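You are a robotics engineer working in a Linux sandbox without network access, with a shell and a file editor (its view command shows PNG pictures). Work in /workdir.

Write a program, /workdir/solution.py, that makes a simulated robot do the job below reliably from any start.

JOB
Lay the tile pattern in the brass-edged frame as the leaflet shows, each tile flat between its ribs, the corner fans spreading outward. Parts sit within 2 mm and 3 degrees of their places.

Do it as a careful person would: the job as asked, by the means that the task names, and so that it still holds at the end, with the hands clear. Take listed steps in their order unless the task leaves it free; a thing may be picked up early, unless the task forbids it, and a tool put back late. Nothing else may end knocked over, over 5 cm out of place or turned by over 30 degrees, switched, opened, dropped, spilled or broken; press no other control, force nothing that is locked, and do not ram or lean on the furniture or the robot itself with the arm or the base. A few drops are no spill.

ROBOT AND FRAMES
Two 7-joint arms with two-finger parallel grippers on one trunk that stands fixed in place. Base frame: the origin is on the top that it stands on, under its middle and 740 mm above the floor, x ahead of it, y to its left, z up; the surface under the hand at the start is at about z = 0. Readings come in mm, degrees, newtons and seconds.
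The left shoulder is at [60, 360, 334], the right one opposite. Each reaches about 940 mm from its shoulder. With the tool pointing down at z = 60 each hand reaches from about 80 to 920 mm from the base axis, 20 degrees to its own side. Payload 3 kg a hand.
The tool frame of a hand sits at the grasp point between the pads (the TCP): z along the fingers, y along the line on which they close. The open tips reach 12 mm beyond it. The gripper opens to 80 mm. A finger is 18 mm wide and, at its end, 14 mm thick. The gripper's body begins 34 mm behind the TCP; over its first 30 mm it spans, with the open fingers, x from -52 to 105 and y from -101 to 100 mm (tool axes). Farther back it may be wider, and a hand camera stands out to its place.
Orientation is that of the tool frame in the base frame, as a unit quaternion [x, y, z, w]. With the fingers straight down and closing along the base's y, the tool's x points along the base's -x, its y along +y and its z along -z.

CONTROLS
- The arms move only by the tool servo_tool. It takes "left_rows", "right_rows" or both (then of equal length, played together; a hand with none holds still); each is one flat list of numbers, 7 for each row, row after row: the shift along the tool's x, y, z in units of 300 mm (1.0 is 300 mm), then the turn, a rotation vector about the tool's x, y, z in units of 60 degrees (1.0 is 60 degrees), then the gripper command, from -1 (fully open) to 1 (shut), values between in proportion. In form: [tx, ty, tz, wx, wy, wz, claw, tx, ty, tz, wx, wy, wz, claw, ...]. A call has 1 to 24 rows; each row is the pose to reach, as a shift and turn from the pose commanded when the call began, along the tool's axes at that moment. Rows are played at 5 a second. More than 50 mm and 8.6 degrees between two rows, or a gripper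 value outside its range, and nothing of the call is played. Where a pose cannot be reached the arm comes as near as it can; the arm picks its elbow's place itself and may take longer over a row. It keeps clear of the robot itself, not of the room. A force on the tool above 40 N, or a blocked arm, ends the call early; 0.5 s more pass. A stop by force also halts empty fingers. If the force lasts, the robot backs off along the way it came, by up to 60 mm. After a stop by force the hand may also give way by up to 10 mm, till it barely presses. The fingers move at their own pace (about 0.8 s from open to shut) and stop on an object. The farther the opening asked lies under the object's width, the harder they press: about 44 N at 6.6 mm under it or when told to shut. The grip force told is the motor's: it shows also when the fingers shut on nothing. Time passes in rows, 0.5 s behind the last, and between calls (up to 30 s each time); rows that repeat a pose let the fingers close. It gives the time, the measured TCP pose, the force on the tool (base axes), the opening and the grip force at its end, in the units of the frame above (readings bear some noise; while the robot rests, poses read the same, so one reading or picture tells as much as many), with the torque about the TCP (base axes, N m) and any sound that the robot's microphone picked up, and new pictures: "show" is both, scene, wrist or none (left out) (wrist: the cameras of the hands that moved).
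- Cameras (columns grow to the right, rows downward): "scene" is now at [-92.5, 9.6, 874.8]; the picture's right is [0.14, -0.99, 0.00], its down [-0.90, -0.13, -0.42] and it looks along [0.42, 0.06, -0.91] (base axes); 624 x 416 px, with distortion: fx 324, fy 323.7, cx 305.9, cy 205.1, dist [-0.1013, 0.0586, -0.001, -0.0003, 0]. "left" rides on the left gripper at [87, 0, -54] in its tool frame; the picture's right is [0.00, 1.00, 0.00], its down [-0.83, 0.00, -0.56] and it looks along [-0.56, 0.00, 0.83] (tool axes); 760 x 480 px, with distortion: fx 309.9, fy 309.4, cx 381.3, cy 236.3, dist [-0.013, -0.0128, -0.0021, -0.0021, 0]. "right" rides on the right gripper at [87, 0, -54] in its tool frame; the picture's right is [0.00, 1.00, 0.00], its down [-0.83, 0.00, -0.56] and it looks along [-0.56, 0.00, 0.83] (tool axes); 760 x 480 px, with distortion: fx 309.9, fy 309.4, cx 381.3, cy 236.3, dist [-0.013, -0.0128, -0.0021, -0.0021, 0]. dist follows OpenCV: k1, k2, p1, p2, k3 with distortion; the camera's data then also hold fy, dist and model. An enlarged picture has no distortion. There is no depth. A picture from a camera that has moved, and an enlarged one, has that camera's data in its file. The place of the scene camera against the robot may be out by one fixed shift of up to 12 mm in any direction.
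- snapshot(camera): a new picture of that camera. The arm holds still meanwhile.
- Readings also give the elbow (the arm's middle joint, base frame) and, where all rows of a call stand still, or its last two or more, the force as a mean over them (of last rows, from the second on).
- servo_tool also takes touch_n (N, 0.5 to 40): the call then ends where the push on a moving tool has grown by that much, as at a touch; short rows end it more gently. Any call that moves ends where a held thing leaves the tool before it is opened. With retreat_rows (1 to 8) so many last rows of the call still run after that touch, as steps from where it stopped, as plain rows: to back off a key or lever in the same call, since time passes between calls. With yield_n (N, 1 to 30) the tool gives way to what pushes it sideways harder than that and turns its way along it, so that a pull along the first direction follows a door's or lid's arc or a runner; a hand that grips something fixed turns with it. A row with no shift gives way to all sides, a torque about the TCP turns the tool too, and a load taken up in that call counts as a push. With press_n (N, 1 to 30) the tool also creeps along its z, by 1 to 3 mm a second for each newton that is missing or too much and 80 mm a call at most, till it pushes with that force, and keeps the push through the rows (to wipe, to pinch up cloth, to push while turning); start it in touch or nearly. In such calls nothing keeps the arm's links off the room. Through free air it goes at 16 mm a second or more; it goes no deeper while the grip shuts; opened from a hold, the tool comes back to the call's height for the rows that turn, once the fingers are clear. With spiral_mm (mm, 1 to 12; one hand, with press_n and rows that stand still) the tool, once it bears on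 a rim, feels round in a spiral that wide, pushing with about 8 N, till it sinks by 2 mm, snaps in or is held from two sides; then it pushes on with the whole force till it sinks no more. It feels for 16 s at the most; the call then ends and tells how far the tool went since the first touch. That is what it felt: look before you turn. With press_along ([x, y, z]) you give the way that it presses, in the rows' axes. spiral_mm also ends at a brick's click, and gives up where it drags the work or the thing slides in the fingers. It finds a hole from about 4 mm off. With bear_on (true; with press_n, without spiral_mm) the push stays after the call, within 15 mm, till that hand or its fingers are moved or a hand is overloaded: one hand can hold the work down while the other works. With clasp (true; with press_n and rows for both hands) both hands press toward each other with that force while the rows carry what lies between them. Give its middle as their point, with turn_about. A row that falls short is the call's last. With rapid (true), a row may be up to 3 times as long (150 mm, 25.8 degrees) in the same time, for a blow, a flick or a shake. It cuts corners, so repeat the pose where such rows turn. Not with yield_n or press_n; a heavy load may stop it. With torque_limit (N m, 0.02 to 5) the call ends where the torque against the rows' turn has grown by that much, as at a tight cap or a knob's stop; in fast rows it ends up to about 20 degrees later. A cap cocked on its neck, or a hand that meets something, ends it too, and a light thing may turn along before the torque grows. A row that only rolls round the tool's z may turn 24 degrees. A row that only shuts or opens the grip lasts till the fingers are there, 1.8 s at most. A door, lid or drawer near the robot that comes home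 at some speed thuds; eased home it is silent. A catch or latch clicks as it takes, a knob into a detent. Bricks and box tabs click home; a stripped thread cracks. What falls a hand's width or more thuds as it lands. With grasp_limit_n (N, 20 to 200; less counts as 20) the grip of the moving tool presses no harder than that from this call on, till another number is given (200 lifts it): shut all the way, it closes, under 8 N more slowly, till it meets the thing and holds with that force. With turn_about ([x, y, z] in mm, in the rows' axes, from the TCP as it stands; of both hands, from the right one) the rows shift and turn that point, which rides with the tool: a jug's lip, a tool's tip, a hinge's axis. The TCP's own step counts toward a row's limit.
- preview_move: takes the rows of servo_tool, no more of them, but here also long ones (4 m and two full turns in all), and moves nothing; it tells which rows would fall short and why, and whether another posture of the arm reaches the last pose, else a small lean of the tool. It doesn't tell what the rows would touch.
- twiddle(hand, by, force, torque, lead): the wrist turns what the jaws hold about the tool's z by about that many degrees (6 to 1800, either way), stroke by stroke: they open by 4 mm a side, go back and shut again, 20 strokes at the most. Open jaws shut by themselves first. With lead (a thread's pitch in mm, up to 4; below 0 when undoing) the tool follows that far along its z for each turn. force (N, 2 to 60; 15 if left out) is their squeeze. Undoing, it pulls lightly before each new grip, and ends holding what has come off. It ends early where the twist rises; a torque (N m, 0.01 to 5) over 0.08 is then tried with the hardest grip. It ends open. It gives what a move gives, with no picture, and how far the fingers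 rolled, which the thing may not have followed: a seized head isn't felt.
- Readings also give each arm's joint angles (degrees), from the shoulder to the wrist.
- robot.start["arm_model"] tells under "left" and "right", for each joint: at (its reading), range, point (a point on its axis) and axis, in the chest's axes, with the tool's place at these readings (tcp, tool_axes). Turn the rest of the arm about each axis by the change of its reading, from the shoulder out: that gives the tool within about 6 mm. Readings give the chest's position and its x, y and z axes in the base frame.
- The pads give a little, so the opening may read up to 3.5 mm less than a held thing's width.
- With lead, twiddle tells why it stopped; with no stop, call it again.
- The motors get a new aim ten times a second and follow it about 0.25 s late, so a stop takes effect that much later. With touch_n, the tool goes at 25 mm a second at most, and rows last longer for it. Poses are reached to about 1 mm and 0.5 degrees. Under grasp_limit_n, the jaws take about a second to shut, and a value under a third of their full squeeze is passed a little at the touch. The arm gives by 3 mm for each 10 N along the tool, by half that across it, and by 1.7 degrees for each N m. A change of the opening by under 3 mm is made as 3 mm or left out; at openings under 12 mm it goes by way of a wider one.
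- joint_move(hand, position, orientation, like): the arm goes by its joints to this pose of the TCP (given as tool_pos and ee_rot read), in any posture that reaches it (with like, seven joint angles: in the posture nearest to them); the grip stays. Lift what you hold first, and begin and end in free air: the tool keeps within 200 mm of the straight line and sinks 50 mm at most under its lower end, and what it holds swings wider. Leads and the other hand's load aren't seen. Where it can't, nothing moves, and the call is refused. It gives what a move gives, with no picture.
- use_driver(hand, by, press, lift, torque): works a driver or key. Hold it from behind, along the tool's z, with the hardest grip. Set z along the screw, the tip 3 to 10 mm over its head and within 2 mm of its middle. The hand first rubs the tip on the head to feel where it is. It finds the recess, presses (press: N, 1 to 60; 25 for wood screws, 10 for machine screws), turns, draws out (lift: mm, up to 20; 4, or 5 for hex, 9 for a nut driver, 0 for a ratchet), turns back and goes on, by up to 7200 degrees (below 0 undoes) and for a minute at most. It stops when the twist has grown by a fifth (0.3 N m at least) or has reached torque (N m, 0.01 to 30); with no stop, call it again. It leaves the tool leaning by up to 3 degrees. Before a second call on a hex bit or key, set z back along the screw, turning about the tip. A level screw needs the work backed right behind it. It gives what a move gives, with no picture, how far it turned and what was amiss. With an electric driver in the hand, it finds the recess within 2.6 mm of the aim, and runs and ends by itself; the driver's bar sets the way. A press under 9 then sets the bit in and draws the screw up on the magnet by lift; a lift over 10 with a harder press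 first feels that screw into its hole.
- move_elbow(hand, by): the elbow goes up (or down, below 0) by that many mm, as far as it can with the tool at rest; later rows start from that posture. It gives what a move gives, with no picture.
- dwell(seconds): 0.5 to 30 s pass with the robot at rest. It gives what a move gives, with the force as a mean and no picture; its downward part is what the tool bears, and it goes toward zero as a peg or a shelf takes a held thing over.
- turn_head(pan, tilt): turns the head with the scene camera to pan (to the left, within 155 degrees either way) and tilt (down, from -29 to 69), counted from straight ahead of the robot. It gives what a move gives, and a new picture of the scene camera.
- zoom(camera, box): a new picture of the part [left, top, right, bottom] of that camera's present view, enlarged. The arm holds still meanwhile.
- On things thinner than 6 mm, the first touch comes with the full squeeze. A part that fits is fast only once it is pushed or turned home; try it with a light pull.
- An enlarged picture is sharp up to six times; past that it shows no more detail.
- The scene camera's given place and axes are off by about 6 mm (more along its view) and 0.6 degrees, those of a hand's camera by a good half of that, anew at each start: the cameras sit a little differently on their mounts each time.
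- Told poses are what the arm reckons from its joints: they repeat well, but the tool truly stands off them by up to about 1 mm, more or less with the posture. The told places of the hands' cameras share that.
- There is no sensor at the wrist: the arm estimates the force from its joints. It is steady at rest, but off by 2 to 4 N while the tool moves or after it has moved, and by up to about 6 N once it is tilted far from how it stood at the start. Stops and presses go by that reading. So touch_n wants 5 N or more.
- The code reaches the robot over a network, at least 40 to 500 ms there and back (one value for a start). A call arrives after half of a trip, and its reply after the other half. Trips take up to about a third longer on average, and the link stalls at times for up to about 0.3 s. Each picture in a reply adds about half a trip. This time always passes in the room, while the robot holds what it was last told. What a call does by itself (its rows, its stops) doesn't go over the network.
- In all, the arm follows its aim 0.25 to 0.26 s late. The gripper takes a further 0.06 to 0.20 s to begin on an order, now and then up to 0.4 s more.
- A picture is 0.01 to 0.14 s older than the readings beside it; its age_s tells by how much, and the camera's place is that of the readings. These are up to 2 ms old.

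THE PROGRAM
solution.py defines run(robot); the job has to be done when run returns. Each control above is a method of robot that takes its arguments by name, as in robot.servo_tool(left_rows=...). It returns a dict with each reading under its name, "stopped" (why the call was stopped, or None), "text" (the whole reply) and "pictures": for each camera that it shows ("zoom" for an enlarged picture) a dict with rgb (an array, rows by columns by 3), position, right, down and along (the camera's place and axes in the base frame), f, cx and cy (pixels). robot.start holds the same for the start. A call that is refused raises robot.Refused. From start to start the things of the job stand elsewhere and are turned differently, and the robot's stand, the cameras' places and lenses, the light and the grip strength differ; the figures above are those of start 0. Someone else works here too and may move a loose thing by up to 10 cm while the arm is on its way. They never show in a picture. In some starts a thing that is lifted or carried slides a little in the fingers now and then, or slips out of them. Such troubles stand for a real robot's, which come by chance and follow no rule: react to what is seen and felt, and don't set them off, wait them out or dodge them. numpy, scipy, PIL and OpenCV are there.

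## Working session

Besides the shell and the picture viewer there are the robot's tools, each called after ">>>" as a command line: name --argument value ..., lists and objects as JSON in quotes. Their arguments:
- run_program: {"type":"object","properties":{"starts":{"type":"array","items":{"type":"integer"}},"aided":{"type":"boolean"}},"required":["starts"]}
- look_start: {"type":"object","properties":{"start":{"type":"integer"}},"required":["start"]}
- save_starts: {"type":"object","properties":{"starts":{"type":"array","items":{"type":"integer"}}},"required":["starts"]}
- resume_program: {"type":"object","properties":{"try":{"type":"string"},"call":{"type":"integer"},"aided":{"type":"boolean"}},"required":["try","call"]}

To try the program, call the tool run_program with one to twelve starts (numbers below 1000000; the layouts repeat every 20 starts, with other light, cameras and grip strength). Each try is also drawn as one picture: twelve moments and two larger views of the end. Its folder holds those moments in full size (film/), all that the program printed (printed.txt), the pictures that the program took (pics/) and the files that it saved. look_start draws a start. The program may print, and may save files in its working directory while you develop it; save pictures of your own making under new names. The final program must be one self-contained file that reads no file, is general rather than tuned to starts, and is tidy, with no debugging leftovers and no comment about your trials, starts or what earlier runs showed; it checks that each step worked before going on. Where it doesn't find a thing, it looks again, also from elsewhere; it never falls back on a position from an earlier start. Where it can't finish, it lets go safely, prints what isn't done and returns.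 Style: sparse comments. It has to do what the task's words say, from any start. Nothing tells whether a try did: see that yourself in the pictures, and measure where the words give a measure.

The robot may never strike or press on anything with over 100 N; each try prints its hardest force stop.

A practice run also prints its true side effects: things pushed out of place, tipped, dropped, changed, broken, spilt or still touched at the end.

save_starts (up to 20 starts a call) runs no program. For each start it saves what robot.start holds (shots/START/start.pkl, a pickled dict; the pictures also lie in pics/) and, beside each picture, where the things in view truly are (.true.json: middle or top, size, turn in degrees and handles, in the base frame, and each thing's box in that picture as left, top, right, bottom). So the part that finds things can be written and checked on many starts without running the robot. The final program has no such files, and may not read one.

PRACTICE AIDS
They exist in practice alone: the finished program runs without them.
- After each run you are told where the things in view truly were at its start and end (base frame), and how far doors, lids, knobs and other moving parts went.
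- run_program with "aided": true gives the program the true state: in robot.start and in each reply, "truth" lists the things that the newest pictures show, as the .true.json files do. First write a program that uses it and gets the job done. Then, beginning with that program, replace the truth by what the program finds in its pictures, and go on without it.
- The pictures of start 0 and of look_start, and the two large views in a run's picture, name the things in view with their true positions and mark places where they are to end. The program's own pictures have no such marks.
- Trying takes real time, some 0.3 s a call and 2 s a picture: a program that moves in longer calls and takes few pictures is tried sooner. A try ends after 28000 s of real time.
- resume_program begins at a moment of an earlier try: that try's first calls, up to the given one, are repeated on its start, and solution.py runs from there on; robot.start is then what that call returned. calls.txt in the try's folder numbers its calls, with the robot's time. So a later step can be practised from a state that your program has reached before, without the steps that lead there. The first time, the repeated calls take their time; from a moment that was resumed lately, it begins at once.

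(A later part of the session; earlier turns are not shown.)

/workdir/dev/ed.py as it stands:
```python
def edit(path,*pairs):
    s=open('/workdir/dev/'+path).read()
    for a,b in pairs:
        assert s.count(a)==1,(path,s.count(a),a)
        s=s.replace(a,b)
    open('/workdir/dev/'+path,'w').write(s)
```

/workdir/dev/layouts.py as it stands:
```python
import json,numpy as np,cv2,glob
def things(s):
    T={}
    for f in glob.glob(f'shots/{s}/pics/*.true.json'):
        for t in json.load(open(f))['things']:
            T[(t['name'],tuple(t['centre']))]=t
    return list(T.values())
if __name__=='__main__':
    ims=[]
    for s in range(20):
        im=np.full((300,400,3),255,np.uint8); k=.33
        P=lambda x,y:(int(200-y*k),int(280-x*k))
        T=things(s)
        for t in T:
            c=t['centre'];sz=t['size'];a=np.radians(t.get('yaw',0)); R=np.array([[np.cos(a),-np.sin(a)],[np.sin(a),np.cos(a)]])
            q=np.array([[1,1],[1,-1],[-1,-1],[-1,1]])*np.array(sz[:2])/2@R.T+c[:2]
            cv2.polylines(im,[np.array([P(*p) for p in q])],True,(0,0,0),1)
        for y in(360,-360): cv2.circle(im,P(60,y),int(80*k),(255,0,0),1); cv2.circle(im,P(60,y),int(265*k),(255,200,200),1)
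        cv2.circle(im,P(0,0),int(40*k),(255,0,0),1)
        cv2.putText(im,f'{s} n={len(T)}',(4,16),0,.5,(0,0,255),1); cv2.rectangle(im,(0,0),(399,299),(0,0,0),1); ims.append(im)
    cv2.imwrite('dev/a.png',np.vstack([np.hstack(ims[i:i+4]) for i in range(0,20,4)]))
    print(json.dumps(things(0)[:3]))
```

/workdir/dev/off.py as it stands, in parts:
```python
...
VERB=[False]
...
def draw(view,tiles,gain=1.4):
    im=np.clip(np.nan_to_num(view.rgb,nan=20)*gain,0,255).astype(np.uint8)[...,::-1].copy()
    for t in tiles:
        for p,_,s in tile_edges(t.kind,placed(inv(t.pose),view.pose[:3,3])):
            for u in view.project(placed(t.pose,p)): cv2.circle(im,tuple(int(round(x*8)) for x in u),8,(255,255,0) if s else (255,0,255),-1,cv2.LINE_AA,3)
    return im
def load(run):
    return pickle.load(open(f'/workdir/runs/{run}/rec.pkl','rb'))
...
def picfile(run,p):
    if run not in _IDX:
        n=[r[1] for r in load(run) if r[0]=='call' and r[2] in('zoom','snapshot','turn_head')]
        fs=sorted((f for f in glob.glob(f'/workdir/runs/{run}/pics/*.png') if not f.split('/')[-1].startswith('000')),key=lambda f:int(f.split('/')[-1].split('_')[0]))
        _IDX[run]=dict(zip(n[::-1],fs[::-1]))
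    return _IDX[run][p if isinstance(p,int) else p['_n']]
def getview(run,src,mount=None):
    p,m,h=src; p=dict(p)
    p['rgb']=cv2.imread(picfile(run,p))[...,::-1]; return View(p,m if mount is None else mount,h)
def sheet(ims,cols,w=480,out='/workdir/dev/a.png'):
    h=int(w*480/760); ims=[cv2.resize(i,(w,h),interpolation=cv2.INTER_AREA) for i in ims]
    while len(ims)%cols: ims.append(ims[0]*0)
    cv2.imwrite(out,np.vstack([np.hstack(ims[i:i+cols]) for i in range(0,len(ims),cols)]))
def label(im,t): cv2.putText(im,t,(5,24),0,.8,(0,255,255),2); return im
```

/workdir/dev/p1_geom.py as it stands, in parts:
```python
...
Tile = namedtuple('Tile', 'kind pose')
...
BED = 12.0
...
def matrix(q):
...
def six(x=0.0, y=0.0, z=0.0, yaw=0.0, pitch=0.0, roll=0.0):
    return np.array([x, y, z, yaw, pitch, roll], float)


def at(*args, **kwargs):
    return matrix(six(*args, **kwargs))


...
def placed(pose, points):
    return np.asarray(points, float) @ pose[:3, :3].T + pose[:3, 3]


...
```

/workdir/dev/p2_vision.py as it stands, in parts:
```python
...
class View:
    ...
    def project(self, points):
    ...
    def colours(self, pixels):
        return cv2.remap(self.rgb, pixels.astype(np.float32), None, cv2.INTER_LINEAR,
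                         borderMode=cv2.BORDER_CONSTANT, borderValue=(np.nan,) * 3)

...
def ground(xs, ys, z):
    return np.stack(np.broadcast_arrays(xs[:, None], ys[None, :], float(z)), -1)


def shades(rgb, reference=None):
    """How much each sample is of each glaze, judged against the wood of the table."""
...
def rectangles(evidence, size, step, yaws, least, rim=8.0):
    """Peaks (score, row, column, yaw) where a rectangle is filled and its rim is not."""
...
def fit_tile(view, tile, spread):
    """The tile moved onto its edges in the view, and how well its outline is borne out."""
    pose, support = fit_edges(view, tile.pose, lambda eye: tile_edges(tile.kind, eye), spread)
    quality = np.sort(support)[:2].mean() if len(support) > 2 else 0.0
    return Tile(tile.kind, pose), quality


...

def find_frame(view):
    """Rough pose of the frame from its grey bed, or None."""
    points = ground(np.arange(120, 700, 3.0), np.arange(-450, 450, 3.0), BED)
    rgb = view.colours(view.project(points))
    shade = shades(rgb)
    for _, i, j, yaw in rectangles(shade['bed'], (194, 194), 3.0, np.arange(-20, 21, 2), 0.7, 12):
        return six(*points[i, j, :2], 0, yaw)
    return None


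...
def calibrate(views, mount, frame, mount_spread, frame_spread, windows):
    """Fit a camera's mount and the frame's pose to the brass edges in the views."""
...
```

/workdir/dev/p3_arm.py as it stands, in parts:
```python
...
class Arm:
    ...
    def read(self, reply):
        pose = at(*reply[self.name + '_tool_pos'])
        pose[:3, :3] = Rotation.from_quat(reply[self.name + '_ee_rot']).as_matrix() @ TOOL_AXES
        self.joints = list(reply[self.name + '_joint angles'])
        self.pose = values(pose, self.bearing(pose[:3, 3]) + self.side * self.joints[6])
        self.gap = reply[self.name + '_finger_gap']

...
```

```bash
cd /workdir; cat dev/lg.sh; cat dev/off.py; cat dev/ed.py; ls runs/012_start0 runs/012_start0/* | head -60; for s in 0 2 10 17; do echo == $s; grep -nE "STOP|RETRY|SOUND|PLAN|RELAY" runs/012_start$s/log.txt | cut -c1-190 | head -40; done
```

```text
#!/bin/bash
grep -v -E "cand|calib 1 |leaflet|untwist| aim | table | grip " /workdir/runs/$1/log.txt | sed -E 's/ +/ /g; s/Pocket\(kind=//; s/\[ /[/g; s/another posture of the arm reaches the last pose/AP/; s/preview row [0-9, ]+/preview/' | cut -c1-${2:-150}
import sys,pickle,time,glob,json; sys.path.insert(0,'/workdir/dev')
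exec(open('/workdir/dev/p1_geom.py').read()); exec(open('/workdir/dev/p2_vision.py').read())
np.set_printoptions(precision=2,suppress=True,linewidth=170)
VERB=[False]
def note(*a):
    if VERB[0]: print(*[np.round(x,2) if isinstance(x,(float,np.floating)) else x for x in a])
from layouts import things
def draw(view,tiles,gain=1.4):
    im=np.clip(np.nan_to_num(view.rgb,nan=20)*gain,0,255).astype(np.uint8)[...,::-1].copy()
    for t in tiles:
        for p,_,s in tile_edges(t.kind,placed(inv(t.pose),view.pose[:3,3])):
            for u in view.project(placed(t.pose,p)): cv2.circle(im,tuple(int(round(x*8)) for x in u),8,(255,255,0) if s else (255,0,255),-1,cv2.LINE_AA,3)
    return im
def load(run):
    return pickle.load(open(f'/workdir/runs/{run}/rec.pkl','rb'))
_IDX={}
def picfile(run,p):
    if run not in _IDX:
        n=[r[1] for r in load(run) if r[0]=='call' and r[2] in('zoom','snapshot','turn_head')]
        fs=sorted((f for f in glob.glob(f'/workdir/runs/{run}/pics/*.png') if not f.split('/')[-1].startswith('000')),key=lambda f:int(f.split('/')[-1].split('_')[0]))
        _IDX[run]=dict(zip(n[::-1],fs[::-1]))
    return _IDX[run][p if isinstance(p,int) else p['_n']]
def getview(run,src,mount=None):
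    p,m,h=src; p=dict(p)
    p['rgb']=cv2.imread(picfile(run,p))[...,::-1]; return View(p,m if mount is None else mount,h)
def sheet(ims,cols,w=480,out='/workdir/dev/a.png'):
    h=int(w*480/760); ims=[cv2.resize(i,(w,h),interpolation=cv2.INTER_AREA) for i in ims]
    while len(ims)%cols: ims.append(ims[0]*0)
    cv2.imwrite(out,np.vstack([np.hstack(ims[i:i+cols]) for i in range(0,len(ims),cols)]))
def label(im,t): cv2.putText(im,t,(5,24),0,.8,(0,255,255),2); return im
def edit(path,*pairs):
    s=open('/workdir/dev/'+path).read()
    for a,b in pairs:
        assert s.count(a)==1,(path,s.count(a),a)
        s=s.replace(a,b)
    open('/workdir/dev/'+path,'w').write(s)
runs/012_start0/calls.txt
runs/012_start0/film.png
runs/012_start0/log.txt
runs/012_start0/printed.txt
runs/012_start0/rec.pkl
runs/012_start0/solution.py

runs/012_start0:
calls.txt
film
film.png
log.txt
pics
printed.txt
rec.pkl
solution.py

runs/012_start0/film:
00_0s.png
01_16s.png
02_40s.png
03_59s.png
04_80s.png
05_106s.png
06_125s.png
07_157s.png
08_191s.png
09_228s.png
10_283s.png
11_330s.png

runs/012_start0/pics:
000_left.json
000_left.png
000_right.json
000_right.png
000_scene.json
000_scene.png
004_scene.json
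004_scene.png
005_zoom.json
005_zoom.png
009_left.json
009_left.png
012_left.json
012_left.png
015_left.json
015_left.png
019_left.json
019_left.png
023_left.json
023_left.png
026_left.json
026_left.png
029_left.json
029_left.png
033_left.json
033_left.png
037_left.json
037_left.png
== 0
49:84 PLAN Pocket(kind='flower', x=0, y=0, yaw=0) left [382.99 229.97  12.3  -49.38   0.     0.  ] -90.05 22.1
58:109 PLAN Pocket(kind='green', x=44, y=-22, yaw=90) left [ 279.73 -145.63   12.3   -61.47    0.      0.  ] -90.05 14.79
63:118   STOP stopped in row 8 (left hand): the held thing left the tool; the commanded pose is now the measured one
64:118 RETRY the left arm stopped: stopped in row 8 (left hand): the held thing left the tool; the commanded pose is now the measured one
106:173 RELAY green right [196.5  281.36  13.68 106.67 -10.     0.  ] [365.   275.47  15.68 106.67 -10.     0.  ] 45.69
112:190 PLAN Pocket(kind='green', x=44, y=-22, yaw=90) left [364.88 276.05  12.3  -73.27   0.     0.  ] -90.05 18.6
118:203 RETRY the left arm stopped: the arm fell short
== 2
46:87 PLAN Pocket(kind='flower', x=0, y=0, yaw=0) left [431.89 372.27  12.3  -26.95   0.     0.  ] 0.07 11.99
55:108 PLAN Pocket(kind='green', x=44, y=-22, yaw=90) left [429.22 -57.62  12.3  -90.78   0.     0.  ] -89.93 21.51
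75:141 RELAY green left [246.52 368.87  15.21  68.9   40.     0.  ] [215.   224.82  17.21 -21.1   40.     0.  ] 34.82
86:162 PLAN Pocket(kind='green', x=-44, y=22, yaw=90) right [221.69 222.24  12.3  -20.69   0.     0.  ] 89.96 50.54
95:187 PLAN Pocket(kind='cream', x=-22, y=-44, yaw=0) right [365.34 -58.41  12.3   86.13   0.     0.  ] -0.04 11.56
100:196   STOP stopped in row 14 (right hand): the held thing left the tool; the commanded pose is now the measured one
101:196 RETRY the right arm stopped: stopped in row 14 (right hand): the held thing left the tool; the commanded pose is now the measured one
176:247 PLAN Pocket(kind='cream', x=-22, y=-44, yaw=0) right [342.62 358.51  12.3   69.3    0.     0.  ] -0.04 18.87
182:259 RETRY the right arm stopped: the arm fell short
== 10
82:95 PLAN Pocket(kind='flower', x=0, y=0, yaw=0) left [351.97 179.82  12.3   -0.33   0.     0.  ] 0.05 9.9
93:120 PLAN Pocket(kind='green', x=-44, y=22, yaw=90) left [ 342.94 -249.01   12.3   -96.2     0.      0.  ] -89.95 14.47
107:149 RELAY green left [191.83 145.67  15.15 -44.81  30.     0.  ] [190.   100.32  17.15 -89.81  30.     0.  ] 17.07
113:166 PLAN Pocket(kind='green', x=44, y=-22, yaw=90) right [190.91 100.18  12.3   89.92   0.     0.  ] 90.07 12.3
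115:169 RETRY the green tile is not where it was
178:189 PLAN Pocket(kind='green', x=44, y=-22, yaw=90) right [196.58 159.08  12.3   90.48   0.     0.  ] 90.07 20.65
187:216 PLAN Pocket(kind='cream', x=-22, y=-44, yaw=0) right [287.7  182.62  12.3   76.8    0.     0.  ] 0.07 13.26
192:226   STOP stopped in row 10 (right hand): the held thing left the tool; the commanded pose is now the measured one
193:226 RETRY the right arm stopped: stopped in row 10 (right hand): the held thing left the tool; the commanded pose is now the measured one
== 17
65:87 PLAN Pocket(kind='flower', x=0, y=0, yaw=0) left [393.7  236.25  12.3    1.15   0.     0.  ] -0.04 13.48
70:95   STOP stopped in row 3 (left hand): the held thing left the tool; the commanded pose is now the measured one
71:95 RETRY the left arm stopped: stopped in row 3 (left hand): the held thing left the tool; the commanded pose is now the measured one
120:107 PLAN Pocket(kind='flower', x=0, y=0, yaw=0) left [394.75 233.45  12.3    0.33   0.     0.  ] -0.04 13.55
122:113   STOP stopped in row 12 (left hand): the force on the tool passed its limit at 40 N (the readings are from after the stop); the commanded pose is now the measured one
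126:119   STOP stopped in row 3 (left hand): the held thing left the tool; the commanded pose is now the measured one
127:119 RETRY the left arm stopped: stopped in row 3 (left hand): the held thing left the tool; the commanded pose is now the measured one
176:131 PLAN Pocket(kind='flower', x=0, y=0, yaw=0) left [394.95 234.59  12.3   -0.31   0.     0.  ] -0.04 13.59
185:151 PLAN Pocket(kind='green', x=-44, y=22, yaw=90) left [ 246.39 -211.54   12.3   -55.87    0.      0.  ] -90.04 26.32
205:190 RELAY green right [128.67 219.23  13.68  93.78 -10.     0.  ] [365.   275.32  15.68  93.78 -10.     0.  ] 42.56
211:208 PLAN Pocket(kind='green', x=44, y=-22, yaw=90) left [364.34 276.16  12.3  -85.85   0.     0.  ] -90.04 16.6
213:213   STOP stopped in row 11 (left hand): the force on the tool passed its limit at 40 N (the readings are from after the stop); the commanded pose is now the measured one
217:218   STOP stopped in row 8 (left hand): the held thing left the tool; the commanded pose is now the measured one
218:218 RETRY the left arm stopped: stopped in row 8 (left hand): the held thing left the tool; the commanded pose is now the measured one
267:232 PLAN Pocket(kind='green', x=44, y=-22, yaw=90) left [364.91 137.42  12.3  -96.58   0.     0.  ] -90.04 27.94
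269:234 RETRY the green tile is not where it was
317:246 PLAN Pocket(kind='green', x=44, y=-22, yaw=90) left [364.79 137.35  12.3  -96.42   0.     0.  ] -90.04 27.4
319:248 RETRY the green tile is not where it was
367:260 PLAN Pocket(kind='green', x=44, y=-22, yaw=90) left [364.63 137.42  12.3  -96.3    0.     0.  ] -90.04 27.49
369:262 RETRY the green tile is not where it was
417:274 PLAN Pocket(kind='green', x=44, y=-22, yaw=90) left [364.75 137.39  12.3  -96.41   0.     0.  ] -90.04 27.71
419:276 RETRY the green tile is not where it was
467:288 PLAN Pocket(kind='green', x=44, y=-22, yaw=90) left [364.77 137.46  12.3  -96.48   0.     0.  ] -90.04 27.73
469:290 RETRY the green tile is not where it was
518:302 PLAN Pocket(kind='green', x=44, y=-22, yaw=90) left [364.8  137.42  12.3  -96.53   0.     0.  ] -90.04 27.82
520:304 RETRY the green tile is not where it was
568:316 PLAN Pocket(kind='green', x=44, y=-22, yaw=90) left [364.74 137.43  12.3  -96.44   0.     0.  ] -90.04 27.68
570:318 RETRY the green tile is not where it was
618:330 PLAN Pocket(kind='green', x=44, y=-22, yaw=90) left [364.72 137.45  12.3  -96.42   0.     0.  ] -90.04 27.65
620:332 RETRY the green tile is not where it was
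668:344 PLAN Pocket(kind='green', x=44, y=-22, yaw=90) left [364.75 137.42  12.3  -96.47   0.     0.  ] -90.04 27.73
670:346 RETRY the green tile is not where it was
719:358 PLAN Pocket(kind='green', x=44, y=-22, yaw=90) left [364.7  137.44  12.3  -96.39   0.     0.  ] -90.04 27.61
721:360 RETRY the green tile is not where it was
770:372 PLAN Pocket(kind='green', x=44, y=-22, yaw=90) left [364.76 137.45  12.3  -96.47   0.     0.  ] -90.04 27.72
772:374 RETRY the green tile is not where it was
843:399 PLAN Pocket(kind='green', x=44, y=-22, yaw=90) left [364.77 137.45  12.3  -96.48   0.     0.  ] -90.04 29.74
845:402 RETRY the green tile is not where it was
892:413 PLAN Pocket(kind='green', x=44, y=-22, yaw=90) left [364.91 137.45  12.3  -96.53   0.     0.  ] -90.04 27.89
894:415 RETRY the green tile is not where it was
```

```bash
cd /workdir; cat > dev/t14.py <<'E'
exec(open('/workdir/dev/off.py').read())
def show(run,a,b):
    for r in load(run):
        if r[0]=='call' and a<=r[1]<=b:
            d=r[4]
            if 'time' not in d: print(r[1],r[2]); continue
            s=[k for k in('left','right') if k+'_tool_pos' in d]
            s=min(s,key=lambda k:d[k+'_tool_pos'][2])
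            print(r[1],r[2],{k:v for k,v in r[3].items() if k not in('show','box','camera')},d['time'],s,d[s+'_tool_pos'],'F',d.get(s+'_force'),'gap',d[s+'_finger_gap'],d[s+'_grip_force'],(d.get('stopped') or '')[:70])
if __name__=='__main__': show(sys.argv[1],int(sys.argv[2]),int(sys.argv[3]))
E
python3 dev/t14.py 012_start0 110 119; echo; python3 dev/t14.py 012_start2 189 197; echo;  python3 dev/t14.py 012_start10 219 227; echo; python3 dev/t14.py 012_start17 88 96;echo; python3 dev/t14.py 012_start17 108 120;echo; python3 dev/t14.py 012_start17 209 219
```

```text
110 servo_tool {} 160.6 left [278.9, -145.9, 73.1] F [1.6, -0.8, 0.6] gap 49.5 0.0 
111 zoom
112 servo_tool {} 162.4 left [282.3, -145.7, 34.2] F [1.1, -1.0, 0.5] gap 49.5 0.1 
113 servo_tool {'touch_n': 6.0} 165.6 left [282.1, -146.0, 12.4] F [1.2, -0.3, 2.0] gap 49.5 0.0 stopped in row 12 (left hand): the force on the tool changed by as muc
114 servo_tool {} 166.8 left [282.2, -145.5, 21.3] F [0.8, -0.7, 0.6] gap 49.5 0.1 
115 servo_tool {} 168.6 left [282.2, -145.5, 21.3] F [0.8, -0.7, 0.7] gap 39.0 43.4 
116 zoom
117 servo_tool {} 170.5 left [281.9, -145.8, 61.6] F [0.9, -2.2, -1.6] gap 39.0 44.4 
118 servo_tool {} 172.8 left [338.2, 11.3, 60.4] F [1.4, -1.3, 0.2] gap 0.0 31.5 stopped in row 8 (left hand): the held thing left the tool; the comman
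119 snapshot

189 zoom
190 servo_tool {} 244.9 right [364.9, -57.6, 34.4] F [-0.7, 0.2, -0.8] gap 50.0 0.0 
191 servo_tool {'touch_n': 6.0} 248.0 right [365.4, -57.8, 12.2] F [-1.3, -0.7, -0.2] gap 50.0 0.0 stopped in row 13 (right hand): the force on the tool changed by as mu
192 servo_tool {} 249.1 right [364.7, -57.9, 20.8] F [-0.4, -0.4, -0.2] gap 50.0 0.0 
193 servo_tool {} 250.9 right [364.6, -57.8, 20.8] F [-0.6, -0.6, -0.2] gap 39.1 41.6 
194 zoom
195 servo_tool {} 252.5 right [364.3, -57.8, 61.2] F [-1.4, 0.1, -1.3] gap 39.1 42.1 
196 servo_tool {} 255.7 right [384.1, 105.0, 58.8] F [-0.2, 0.3, -0.4] gap 0.0 32.3 stopped in row 14 (right hand): the held thing left the tool; the comm
197 snapshot

219 servo_tool {} 330.4 right [287.5, 182.5, 33.9] F [0.9, -1.2, 0.4] gap 49.9 0.0 
220 servo_tool {'touch_n': 6.0} 333.2 right [287.4, 182.2, 12.3] F [0.1, -2.0, 2.0] gap 49.9 0.1 stopped in row 11 (right hand): the force on the tool changed by as mu
221 servo_tool {} 334.3 right [287.4, 181.6, 21.5] F [0.1, -1.3, 0.8] gap 49.9 0.0 
222 servo_tool {} 335.4 right [287.3, 182.8, 21.2] F [0.8, 0.0, 1.0] gap 49.9 0.0 
223 servo_tool {} 337.1 right [287.3, 182.7, 21.1] F [0.9, 0.3, 1.4] gap 39.1 35.9 
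224 zoom
225 servo_tool {} 338.7 right [287.1, 182.4, 61.6] F [-0.1, -0.9, 1.7] gap 39.1 36.4 
226 servo_tool {} 341.3 right [321.9, -24.8, 59.6] F [1.0, -0.2, 1.5] gap 0.0 26.9 stopped in row 10 (right hand): the held thing left the tool; the comm
227 snapshot

88 servo_tool {} 107.8 left [394.1, 237.2, 74.4] F [0.7, 3.8, 1.2] gap 50.2 0.0 
89 zoom
90 servo_tool {} 109.1 left [398.1, 239.1, 34.0] F [0.7, 1.3, 1.2] gap 50.2 0.1 
91 servo_tool {'touch_n': 6.0} 112.1 left [398.3, 238.8, 12.4] F [0.6, 0.5, 2.3] gap 50.2 0.1 stopped in row 12 (left hand): the force on the tool changed by as muc
92 servo_tool {} 113.1 left [397.8, 238.4, 21.0] F [-0.9, 0.0, 0.0] gap 50.2 0.1 
93 servo_tool {} 114.7 left [397.9, 238.4, 21.1] F [-0.8, 0.2, -0.2] gap 38.7 40.1 
94 zoom
95 servo_tool {} 116.2 left [397.9, 238.3, 61.1] F [2.5, 1.1, 0.4] gap 20.5 0.2 stopped in row 3 (left hand): the held thing left the tool; the comman
96 snapshot

108 servo_tool {} 134.1 left [394.8, 234.0, 74.9] F [1.9, 3.0, 0.4] gap 50.2 0.0 
109 zoom
110 servo_tool {} 135.6 left [398.3, 236.7, 34.2] F [0.1, 1.2, 1.5] gap 50.2 0.0 
111 servo_tool {} 137.3 left [398.3, 233.8, 34.1] F [1.8, 2.1, 1.0] gap 50.2 0.1 
112 servo_tool {} 138.3 left [398.3, 235.5, 34.0] F [0.3, 2.6, 1.9] gap 50.2 0.1 
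113 servo_tool {'touch_n': 6.0} 141.1 left [398.5, 235.2, 13.1] F [0.0, 1.4, 2.0] gap 50.2 0.0 stopped in row 12 (left hand): the force on the tool passed its limit 
114 servo_tool {'touch_n': 6.0} 142.7 left [398.5, 235.2, 12.6] F [0.5, 1.5, 1.0] gap 50.2 0.0 stopped in row 5 (left hand): the force on the tool changed by as much
115 servo_tool {} 143.7 left [398.1, 235.1, 21.0] F [2.5, 2.4, -0.1] gap 50.2 0.0 
116 servo_tool {} 144.7 left [398.2, 235.3, 22.0] F [1.2, 0.6, -0.7] gap 50.2 0.0 
117 servo_tool {} 146.3 left [398.2, 235.4, 22.0] F [1.1, 0.6, -0.4] gap 38.7 40.4 
118 zoom
119 servo_tool {} 147.8 left [398.1, 235.8, 61.6] F [0.6, 0.2, -0.1] gap 7.4 0.0 stopped in row 3 (left hand): the held thing left the tool; the comman
120 snapshot

209 servo_tool {} 274.9 left [392.6, 369.9, 111.3] F [0.3, 4.1, 0.5] gap 50.6 0.1 
210 servo_tool {} 276.4 left [364.9, 275.7, 74.2] F [1.4, 3.2, -0.4] gap 50.6 0.2 
211 zoom
212 servo_tool {} 277.8 left [364.9, 276.9, 33.7] F [2.3, 1.7, 1.1] gap 50.6 0.1 
213 servo_tool {'touch_n': 6.0} 280.4 left [364.3, 276.6, 12.3] F [0.6, 1.2, 2.5] gap 50.6 0.1 stopped in row 11 (left hand): the force on the tool passed its limit 
214 servo_tool {} 281.4 left [364.0, 276.8, 21.6] F [0.3, 2.4, 0.1] gap 50.6 0.0 
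215 servo_tool {} 283.2 left [364.0, 276.8, 21.6] F [0.3, 2.8, 0.6] gap 39.0 40.0 
216 zoom
217 servo_tool {} 284.6 left [363.9, 277.5, 61.3] F [0.7, 2.9, 0.6] gap 39.0 39.8 
218 servo_tool {} 286.6 left [353.0, 89.2, 59.7] F [0.6, 1.2, 1.1] gap 0.0 0.1 stopped in row 8 (left hand): the held thing left the tool; the comman
219 snapshot
```

```bash
cd /workdir; grep -E "calib|bed|hover|held|table|grip|press|down" runs/012_start17/log.txt | head -44 | cut -c1-200; cat > dev/t15.py <<'E'
exec(open('/workdir/dev/off.py').read())
run=sys.argv[1]; ns=[int(a) for a in sys.argv[2:]]
R=load(run); ims=[]
for n in ns:
    fits=[r for r in R if r[0]=='fit' and r[1]==n]
    if fits:
        v=getview(run,fits[-1][3]); ims.append(label(draw(v,[Tile(*fits[-1][6])]),str(n)))
    else: ims.append(label(cv2.imread(picfile(run,n)),str(n)))
sheet(ims,3 if len(ims)>4 else 2,640)
E
python3 dev/t15.py 012_start17 89 94 96 109 118 120; cat runs/012_start17/printed.txt | tail -30 | cut -c1-250
```

```text
4 calib 1 [0. 0. 0. 0. 0. 0.] [291.11 -11.15   0.    -0.25   0.     0.  ] 275.0 0.7
34 calib 1 [0. 0. 0. 0. 0. 0.] [291.31   0.8    0.     0.08   0.     0.  ] 172.0 0.55
34 calib 10 [ 0.17 -3.12 -1.86  0.05 -0.08  0.18] [304.35   0.47   0.    -0.05   0.     0.  ] 168.2 0.47
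36 bed left 24.4
37 calib 10 [ 0.13 -3.07 -1.88  0.04 -0.08  0.18] [304.42   0.42   0.1   -0.04   0.     0.  ] 173.1 0.43
37 calib 1 [ -9.25 -36.96  -3.02  -0.11  -0.15  -1.47] [304.42   0.42   0.1   -0.04   0.     0.  ] 307.0 0.41
71 calib 1 [0. 0. 0. 0. 0. 0.] [305.37   4.54   0.     0.29   0.     0.  ] 158.0 0.45
71 calib 10 [-2.18 -0.13 -6.4   0.06  0.1  -0.43] [304.99   0.3    0.     0.04   0.     0.  ] 167.6 0.54
73 bed right 24.5
74 calib 10 [-2.26 -0.14 -6.47  0.01  0.1  -0.42] [304.95   0.22   0.2    0.08   0.     0.  ] 175.6 0.39
74 calib 1 [ -8.87 -37.22  -2.96  -0.16  -0.17  -1.47] [304.68   0.32   0.15   0.02   0.     0.  ] 307.0 0.41
89 hover flower [ 4.34  1.96 -0.41 -1.76  0.    0.  ] 0.55
91 table 0.51
93 grip 38.7 [  0.15   0.   -21.    -0.    -0.11   0.  ]
94 held [ -0.04   0.22 -20.98   0.03  -0.11   0.  ] 0.0
95   STOP stopped in row 3 (left hand): the held thing left the tool; the commanded pose is now the measured one
95 RETRY the left arm stopped: stopped in row 3 (left hand): the held thing left the tool; the commanded pose is now the measured one
109 hover flower [ 3.32  1.85 -0.35 -1.34  0.    0.  ] 0.52
114 table 0.65
117 grip 38.7 [ -0.18  -0.   -21.7   -0.     0.11  -0.  ]
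118 held [ -0.22   0.49 -21.89  -0.36   0.11  -0.  ] 0.55
119   STOP stopped in row 3 (left hand): the held thing left the tool; the commanded pose is now the measured one
119 RETRY the left arm stopped: stopped in row 3 (left hand): the held thing left the tool; the commanded pose is now the measured one
133 hover flower [ 3.33  2.65 -0.52 -0.62  0.    0.  ] 0.55
135 table 0.42
137 grip 38.7 [ -0.12  -0.   -21.4   -0.     0.34  -0.  ]
138 held [ -0.31   0.34 -21.1   -0.28   0.34  -0.  ] 0.0
142 held [ -0.01   0.59 -21.11   0.36   0.01   0.34] 0.0
144 down -3.1 -2.9 [0.41 0.12 0.08]
148 press -0.3
153 hover green [-0.15  0.81 -0.14 -0.64  0.    0.  ] 0.53
156 table 0.14
159 grip 39.0 [  0.05   0.02 -21.4  180.     0.1   -0.05]
160 held [  0.09   0.18 -21.51 179.86   0.1   -0.05] 0.6
164 held [  0.33   0.29 -21.72 179.89   0.61  -0.22] 0.61
170 down -0.2 -2.57 [-0.37 -0.45  0.24]
174 press -0.1
193 hover green [-2.09  0.03 -0.12  0.69  0.    0.  ] 0.59
195 table 0.35
197 grip 39.4 [ -2.45   0.02 -15.28   0.02   9.91   0.09]
198 held [ -2.76   0.47 -15.28   0.09   9.91   0.11] 0.54
211 hover green [ 0.88 -0.13 -0.12 -0.13  0.    0.  ] 0.59
213 table 0.12
215 grip 39.0 [ -0.19   0.03 -21.6  180.     0.08  -0.08]
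```

View /workdir/dev/a.png

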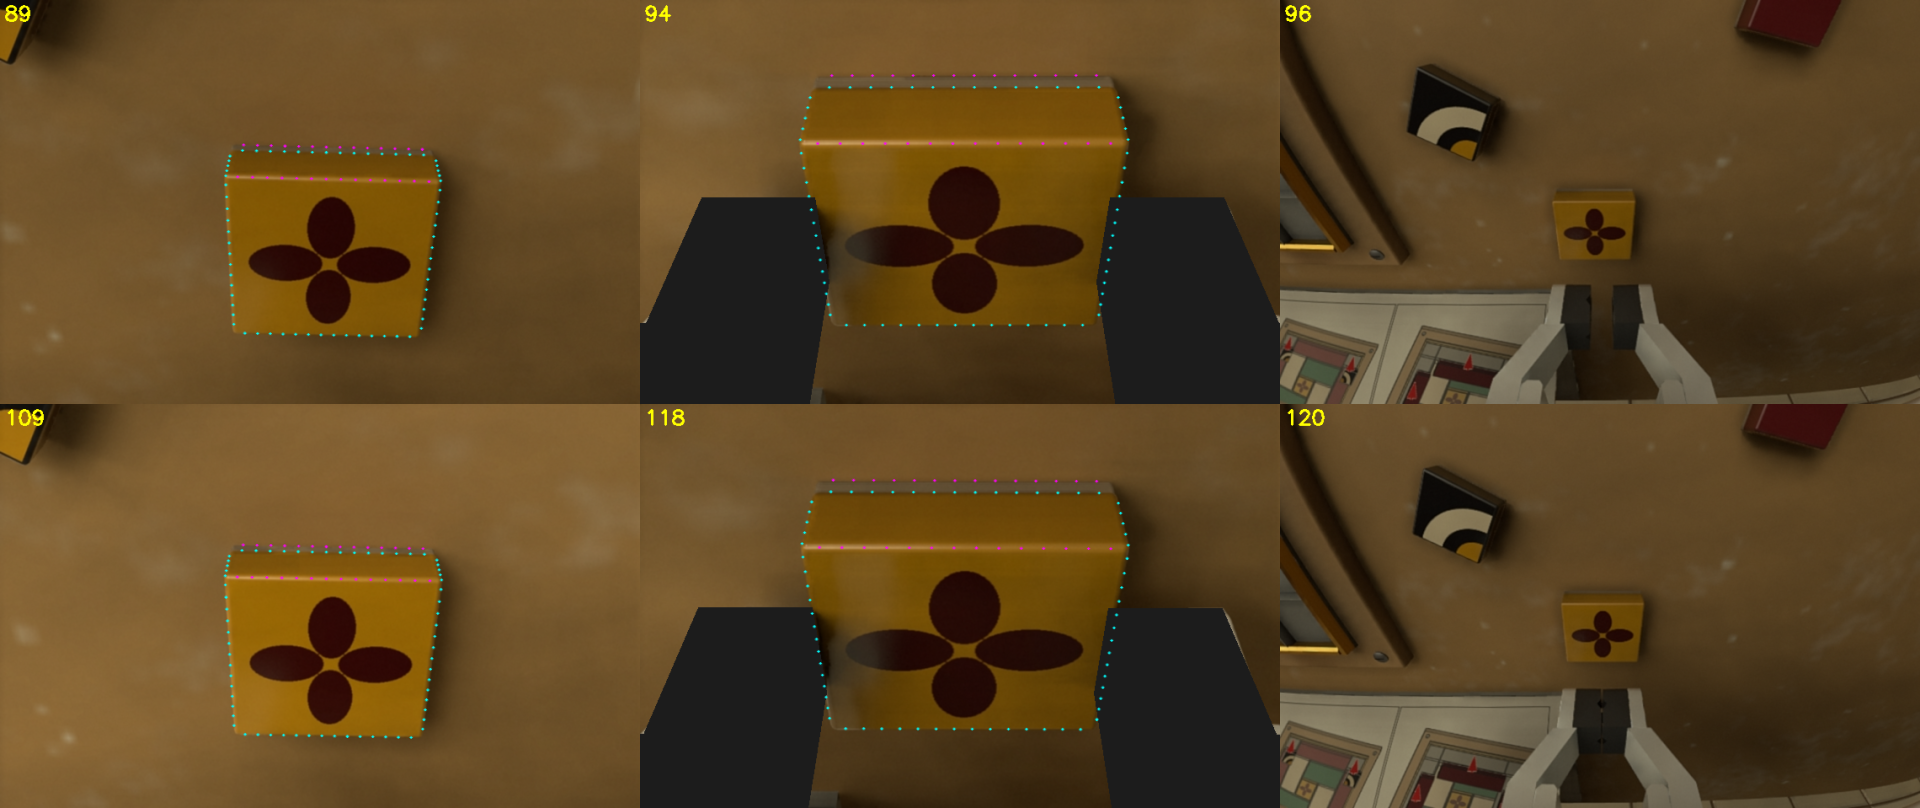

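```bash
cd /workdir; for s in 0 1 2 7 10 17; do echo == $s; grep -E "calib|bed" runs/012_start$s/log.txt | head -9 | sed -E 's/ +/ /g' | cut -c1-130; done
```

```text
== 0
4 calib 1 [0. 0. 0. 0. 0. 0.] [288.24 40.78 0. -0.02 0. 0. ] 361.0 0.62
34 calib 1 [0. 0. 0. 0. 0. 0.] [288.24 48.76 0. 0.45 0. 0. ] 86.0 0.08
34 calib 10 [ 0.96 -1.08 4.48 0.32 -0.24 -0.23] [300.31 50.17 0. -0.06 0. 0. ] 128.7 0.64
36 bed left 24.5
37 calib 10 [ 0.82 -1.15 4.49 0.34 -0.24 -0.32] [300.23 50.06 0.2 -0.05 0. 0. ] 130.2 0.58
37 calib 1 [-3.03 -6.04 0.75 0.08 -0.36 0.3 ] [300.23 50.06 0.2 -0.05 0. 0. ] 360.0 0.14
71 calib 1 [0. 0. 0. 0. 0. 0.] [303.61 51.58 0. -0.03 0. 0. ] 234.0 1.03
71 calib 10 [ 0.29 0.67 2.25 -0.14 -0.22 -0.14] [305.65 50.99 0. 0.07 0. 0. ] 156.5 0.52
73 bed right 24.8
== 1
5 calib 1 [0. 0. 0. 0. 0. 0.] [322.01 140.05 0. -0.05 0. 0. ] 260.0 1.04
29 calib 1 [0. 0. 0. 0. 0. 0.] [306.82 148.77 0. 0.1 0. 0. ] 94.0 1.92
29 calib 8 [ 0.35 -0.39 -4.12 -0.1 0.17 -0.15] [305.67 149.97 0. -0.08 0. 0. ] 170.75 0.68
31 bed left 24.5
32 calib 8 [ 0.06 -0.03 -4.11 -0.09 0.21 -0.03] [305.5 149.83 0.2 -0.02 0. 0. ] 169.38 0.44
32 calib 1 [ -6.93 6.53 -21.29 -0.14 -0.12 -0.47] [305.5 149.83 0.2 -0.02 0. 0. ] 361.0 0.19
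67 calib 1 [0. 0. 0. 0. 0. 0.] [306.41 147.24 0. 0.14 0. 0. ] 102.0 1.68
67 calib 10 [ 1.87 -1.11 3.15 -0.08 0.06 0.28] [304.94 150.02 0. 0.07 0. 0. ] 161.2 0.6
69 bed right 24.3
== 2
5 calib 1 [0. 0. 0. 0. 0. 0.] [406.42 147.4 0. 0.29 0. 0. ] 366.0 0.41
35 calib 1 [0. 0. 0. 0. 0. 0.] [404.33 155.22 0. -0.37 0. 0. ] 155.0 1.31
35 calib 10 [-4.16 2.23 -5.48 -0.12 0.02 0.07] [405.45 150. 0. 0.03 0. 0. ] 167.4 0.53
37 bed left 24.3
38 calib 10 [-4.18 2.31 -5.3 -0.16 0.02 0.11] [405.29 149.93 0. 0.07 0. 0. ] 174.6 0.45
38 calib 1 [ 4.25 -2.06 -2.41 0.26 -0.38 -0.23] [405.29 149.93 0. 0.07 0. 0. ] 367.0 0.19
72 calib 1 [0. 0. 0. 0. 0. 0.] [407.72 152.87 0. 0.19 0. 0. ] 219.0 1.08
72 calib 10 [-2.47 -2.87 -2.29 0.17 -0.16 -0.4 ] [405.62 149.81 0. -0.09 0. 0. ] 164.6 0.51
74 bed right 24.3
== 7
5 calib 1 [0. 0. 0. 0. 0. 0.] [401.41 -41.45 0. -0.24 0. 0. ] 350.0 0.6
35 calib 1 [0. 0. 0. 0. 0. 0.] [404.56 -50.15 0. 0.26 0. 0. ] 126.0 1.57
35 calib 10 [ 0.55 0.76 -3.17 0.25 -0.07 -0.06] [405.37 -49.98 0. -0.06 0. 0. ] 159.5 0.6
37 bed left 24.5
38 calib 10 [ 0.56 0.93 -3.23 0.25 -0.08 -0.01] [405.15 -50.04 0.2 -0.03 0. 0. ] 166.0 0.45
38 calib 1 [ 6.89 -6.67 6.81 -0.23 0.13 -0.17] [405.15 -50.04 0.2 -0.03 0. 0. ] 360.0 0.25
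72 calib 1 [0. 0. 0. 0. 0. 0.] [405.89 -50.69 0. -0.06 0. 0. ] 244.0 0.62
72 calib 10 [-0.55 0.33 -1.18 -0.06 0.37 0.16] [404.98 -49.36 0. 0.01 0. 0. ] 165.9 0.51
74 bed right 24.4
== 10
5 calib 1 [0. 0. 0. 0. 0. 0.] [354.66 -61. 0. -0.44 0. 0. ] 195.0 0.85
35 calib 1 [0. 0. 0. 0. 0. 0.] [351.44 -48.91 0. 0.57 0. 0. ] 236.0 0.97
35 calib 10 [ 0.82 3.71 1.8 0.15 -0.29 -0.02] [355.58 -49.66 0. 0.02 0. 0. ] 156.3 0.69
37 bed left 24.3
38 calib 10 [ 0.74 3.66 1.93 0.16 -0.29 0. ] [355.28 -49.72 0. 0.05 0. 0. ] 158.3 0.47
38 calib 1 [-6.82 -3.1 12.75 -0.26 -0.16 -0.22] [355.28 -49.72 0. 0.05 0. 0. ] 364.0 0.25
72 calib 1 [0. 0. 0. 0. 0. 0.] [354.42 -45.63 0. 0.11 0. 0. ] 233.0 1.08
72 calib 10 [-4.17 0.02 -1.66 0.07 0.03 -0.42] [355.84 -49.56 0. 0.04 0. 0. ] 158.6 0.63
74 bed right 24.1
== 17
4 calib 1 [0. 0. 0. 0. 0. 0.] [291.11 -11.15 0. -0.25 0. 0. ] 275.0 0.7
34 calib 1 [0. 0. 0. 0. 0. 0.] [291.31 0.8 0. 0.08 0. 0. ] 172.0 0.55
34 calib 10 [ 0.17 -3.12 -1.86 0.05 -0.08 0.18] [304.35 0.47 0. -0.05 0. 0. ] 168.2 0.47
36 bed left 24.4
37 calib 10 [ 0.13 -3.07 -1.88 0.04 -0.08 0.18] [304.42 0.42 0.1 -0.04 0. 0. ] 173.1 0.43
37 calib 1 [ -9.25 -36.96 -3.02 -0.11 -0.15 -1.47] [304.42 0.42 0.1 -0.04 0. 0. ] 307.0 0.41
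71 calib 1 [0. 0. 0. 0. 0. 0.] [305.37 4.54 0. 0.29 0. 0. ] 158.0 0.45
71 calib 10 [-2.18 -0.13 -6.4 0.06 0.1 -0.43] [304.99 0.3 0. 0.04 0. 0. ] 167.6 0.54
73 bed right 24.5
```

```bash
cd /workdir; cat > dev/t16.py <<'E'
exec(open('/workdir/dev/off.py').read())
ims=[]
for run in ['012_start0','012_start17','012_start1','012_start10']:
    R=load(run); cals=[r for r in R if r[0]=='cal']
    for c in (cals[0],cals[1]):
        v=getview(run,c[2][0],np.eye(4))
        f=find_frame(v); print(run,f,c[3][1],c[4][1])
        im=draw(v,[],1.3)
        for fr,col in((c[4][1],(0,0,255)),(f,(0,255,0))):
            if fr is None: continue
            for s in range(4):
                P=placed(matrix(fr)@at(yaw=90*s),np.c_[np.full(20,98.3),np.linspace(-90,90,20),np.full(20,18.)])
                for u in v.project(P): cv2.circle(im,tuple(int(x) for x in u),2,col,-1)
        ims.append(label(im,run))
sheet(ims,4,480)
E
python3 dev/t16.py
```

```text
012_start0 [288.  42.   0.   0.   0.   0.] [288.  42.   0.   0.   0.   0.] [288.24  40.78   0.    -0.02   0.     0.  ]
012_start0 None [288.24  40.78   0.    -0.02   0.     0.  ] [288.24  48.76   0.     0.45   0.     0.  ]
012_start17 [288. -12.   0.   0.   0.   0.] [288. -12.   0.   0.   0.   0.] [291.11 -11.15   0.    -0.25   0.     0.  ]
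012_start17 None [291.11 -11.15   0.    -0.25   0.     0.  ] [291.31   0.8    0.     0.08   0.     0.  ]
012_start1 [321. 138.   0.   0.   0.   0.] [321. 141.   0.   0.   0.   0.] [322.01 140.05   0.    -0.05   0.     0.  ]
012_start1 [306. 147.   0.   0.   0.   0.] [306. 147.   0.   0.   0.   0.] [306.82 148.77   0.     0.1    0.     0.  ]
012_start10 [357. -60.   0.   0.   0.   0.] [354. -60.   0.   0.   0.   0.] [354.66 -61.     0.    -0.44   0.     0.  ]
012_start10 [348. -48.   0.   0.   0.   0.] [348. -48.   0.   0.   0.   0.] [351.44 -48.91   0.     0.57   0.     0.  ]
```

View /workdir/dev/a.png

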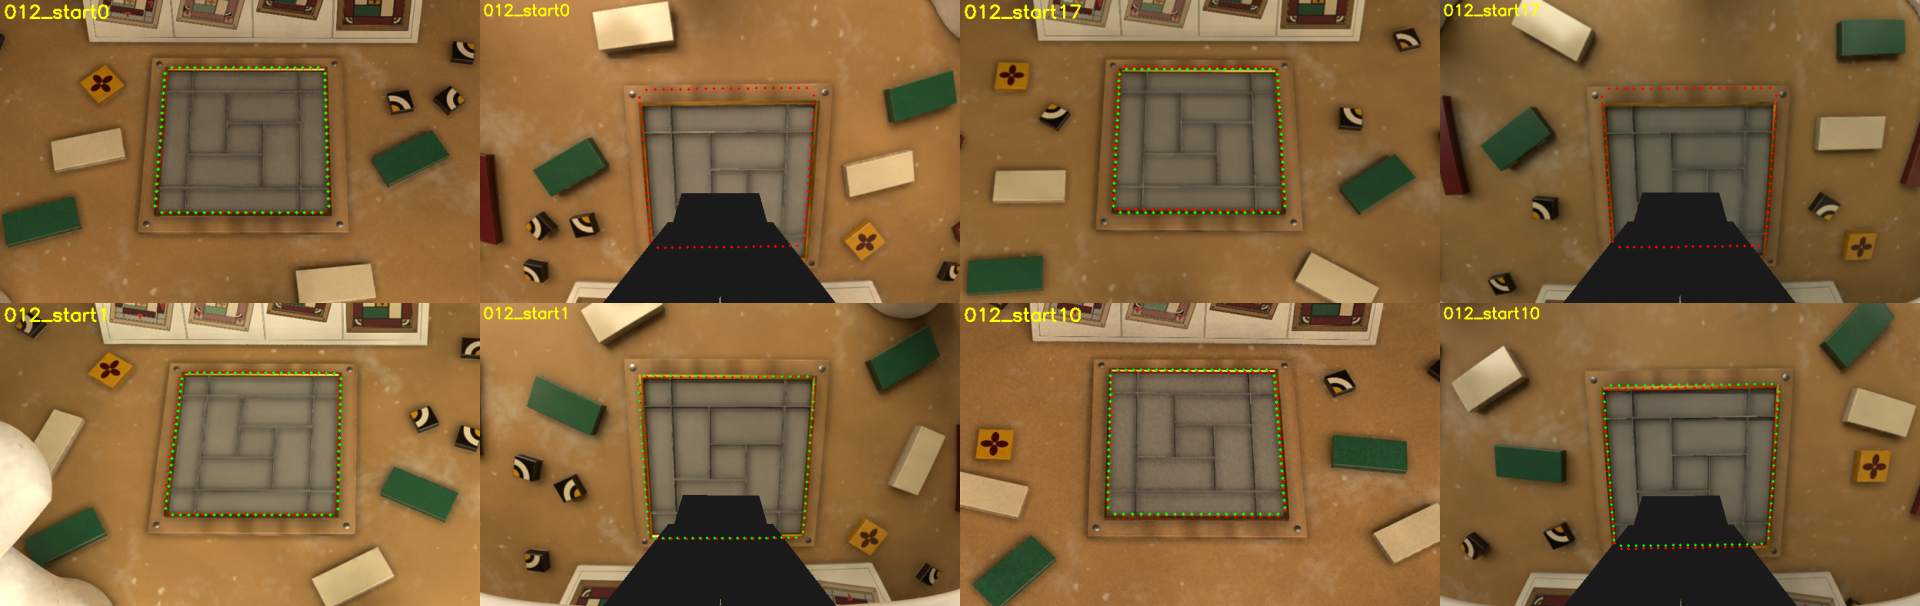

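```bash
cd /workdir; cat > /tmp/e.py <<'E'
exec(open('/workdir/dev/ed.py').read())
edit('p2_vision.py',
('''def find_frame(view):
    """Rough pose of the frame from its grey bed, or None."""
    points = ground(np.arange(120, 700, 3.0), np.arange(-450, 450, 3.0), BED)
    rgb = view.colours(view.project(points))
    shade = shades(rgb)
    for _, i, j, yaw in rectangles(shade['bed'], (194, 194), 3.0, np.arange(-20, 21, 2), 0.7, 12):
''','''def mosaic(views, points):
    """The mean colour of each point in the views that show it."""
    rgb = np.array([view.colours(view.project(points)) for view in views])
    count = np.isfinite(rgb).sum(0)
    return np.nansum(rgb, 0) / np.where(count > 0, count, np.nan)


def find_frame(views):
    """Rough pose of the frame from its grey bed, or None."""
    points = ground(np.arange(120, 700, 3.0), np.arange(-450, 450, 3.0), BED)
    shade = shades(mosaic(views, points))
    for _, i, j, yaw in rectangles(shade['bed'], (194, 194), 3.0, np.arange(-20, 21, 2), 0.6, 12):
'''),
("if len(support) > 2 else 0.0","if len(support) > 1 else 0.0"))
E
python3 /tmp/e.py; cat > dev/t17.py <<'E'
exec(open('/workdir/dev/off.py').read())
for run in ['011_start3','012_start0','012_start17','012_start1','012_start10','012_start2','012_start7']:
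    R=load(run); cals=[r for r in R if r[0]=='cal']
    cu=getview(run,cals[0][2][0],np.eye(4))
    rough=calibrate([cu],six(),find_frame([cu]),six(),six(10,10,0,3),(6,5,3,2))[1]
    for c in [c for c in cals if len(c[2])>1][::2]:
        vs=[getview(run,s,np.eye(4)) for s in c[2]]
        f=find_frame(vs); t=time.time()
        sp=six(5,5,8,.5,.5,.5),six(10,10,0,3)
        VERB[0]=True; print(run,f,end=' ')
        m,fr,g=calibrate(vs,six(),f,*sp,(8,6,4,3,2))
        VERB[0]=False
    VERB[0]=True
    shift=six(*(fr-rough)[:3]@cu.told[:3,:3]); calibrate([cu],shift,fr,six(9,9,9,.6,.6,.6),six(),(6,4,3,2)); VERB[0]=False
E
python3 dev/t17.py | sed -E 's/ +/ /g'
```

```text
011_start3 None Traceback (most recent call last):
  File "/workdir/dev/t17.py", line 11, in <module>
    m,fr,g=calibrate(vs,six(),f,*sp,(8,6,4,3,2))
           ~~~~~~~~~^^^^^^^^^^^^^^^^^^^^^^^^^^^^
  File "<string>", line 274, in calibrate
  File "<string>", line 258, in state
IndexError: index 7 is out of bounds for axis 0 with size 7
```

```bash
cd /workdir; cat > dev/t18.py <<'E'
exec(open('/workdir/dev/off.py').read())
ims=[]
for run in ['011_start3','012_start0']:
    R=load(run); cals=[r for r in R if r[0]=='cal']
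    c=[c for c in cals if len(c[2])>1][0]
    vs=[getview(run,s,np.eye(4)) for s in c[2]]
    points = ground(np.arange(120, 700, 3.0), np.arange(-450, 450, 3.0), BED)
    m=mosaic(vs,points); sh=shades(m); print(sh['reference'], rectangles(sh['bed'], (194, 194), 3.0, np.arange(-20, 21, 2), 0.2, 12)[:2])
    ims+= [np.clip(np.nan_to_num(m)*1.4,0,255).astype(np.uint8)[...,::-1], cv2.cvtColor((sh['bed']*255).astype(np.uint8),cv2.COLOR_GRAY2BGR)]
sheet(ims,2,600)
E
python3 dev/t18.py
```

```text
[ 0.3  -0.54  4.42] [(np.float32(0.45471892), np.int64(96), np.int64(150), np.int64(4)), (np.float32(0.45471892), np.int64(95), np.int64(152), np.int64(-4))]
[ 0.33 -0.56  4.43] [(np.float32(0.99211764), np.int64(62), np.int64(167), np.int64(0)), (np.float32(0.4403036), np.int64(135), np.int64(218), np.int64(14))]
```

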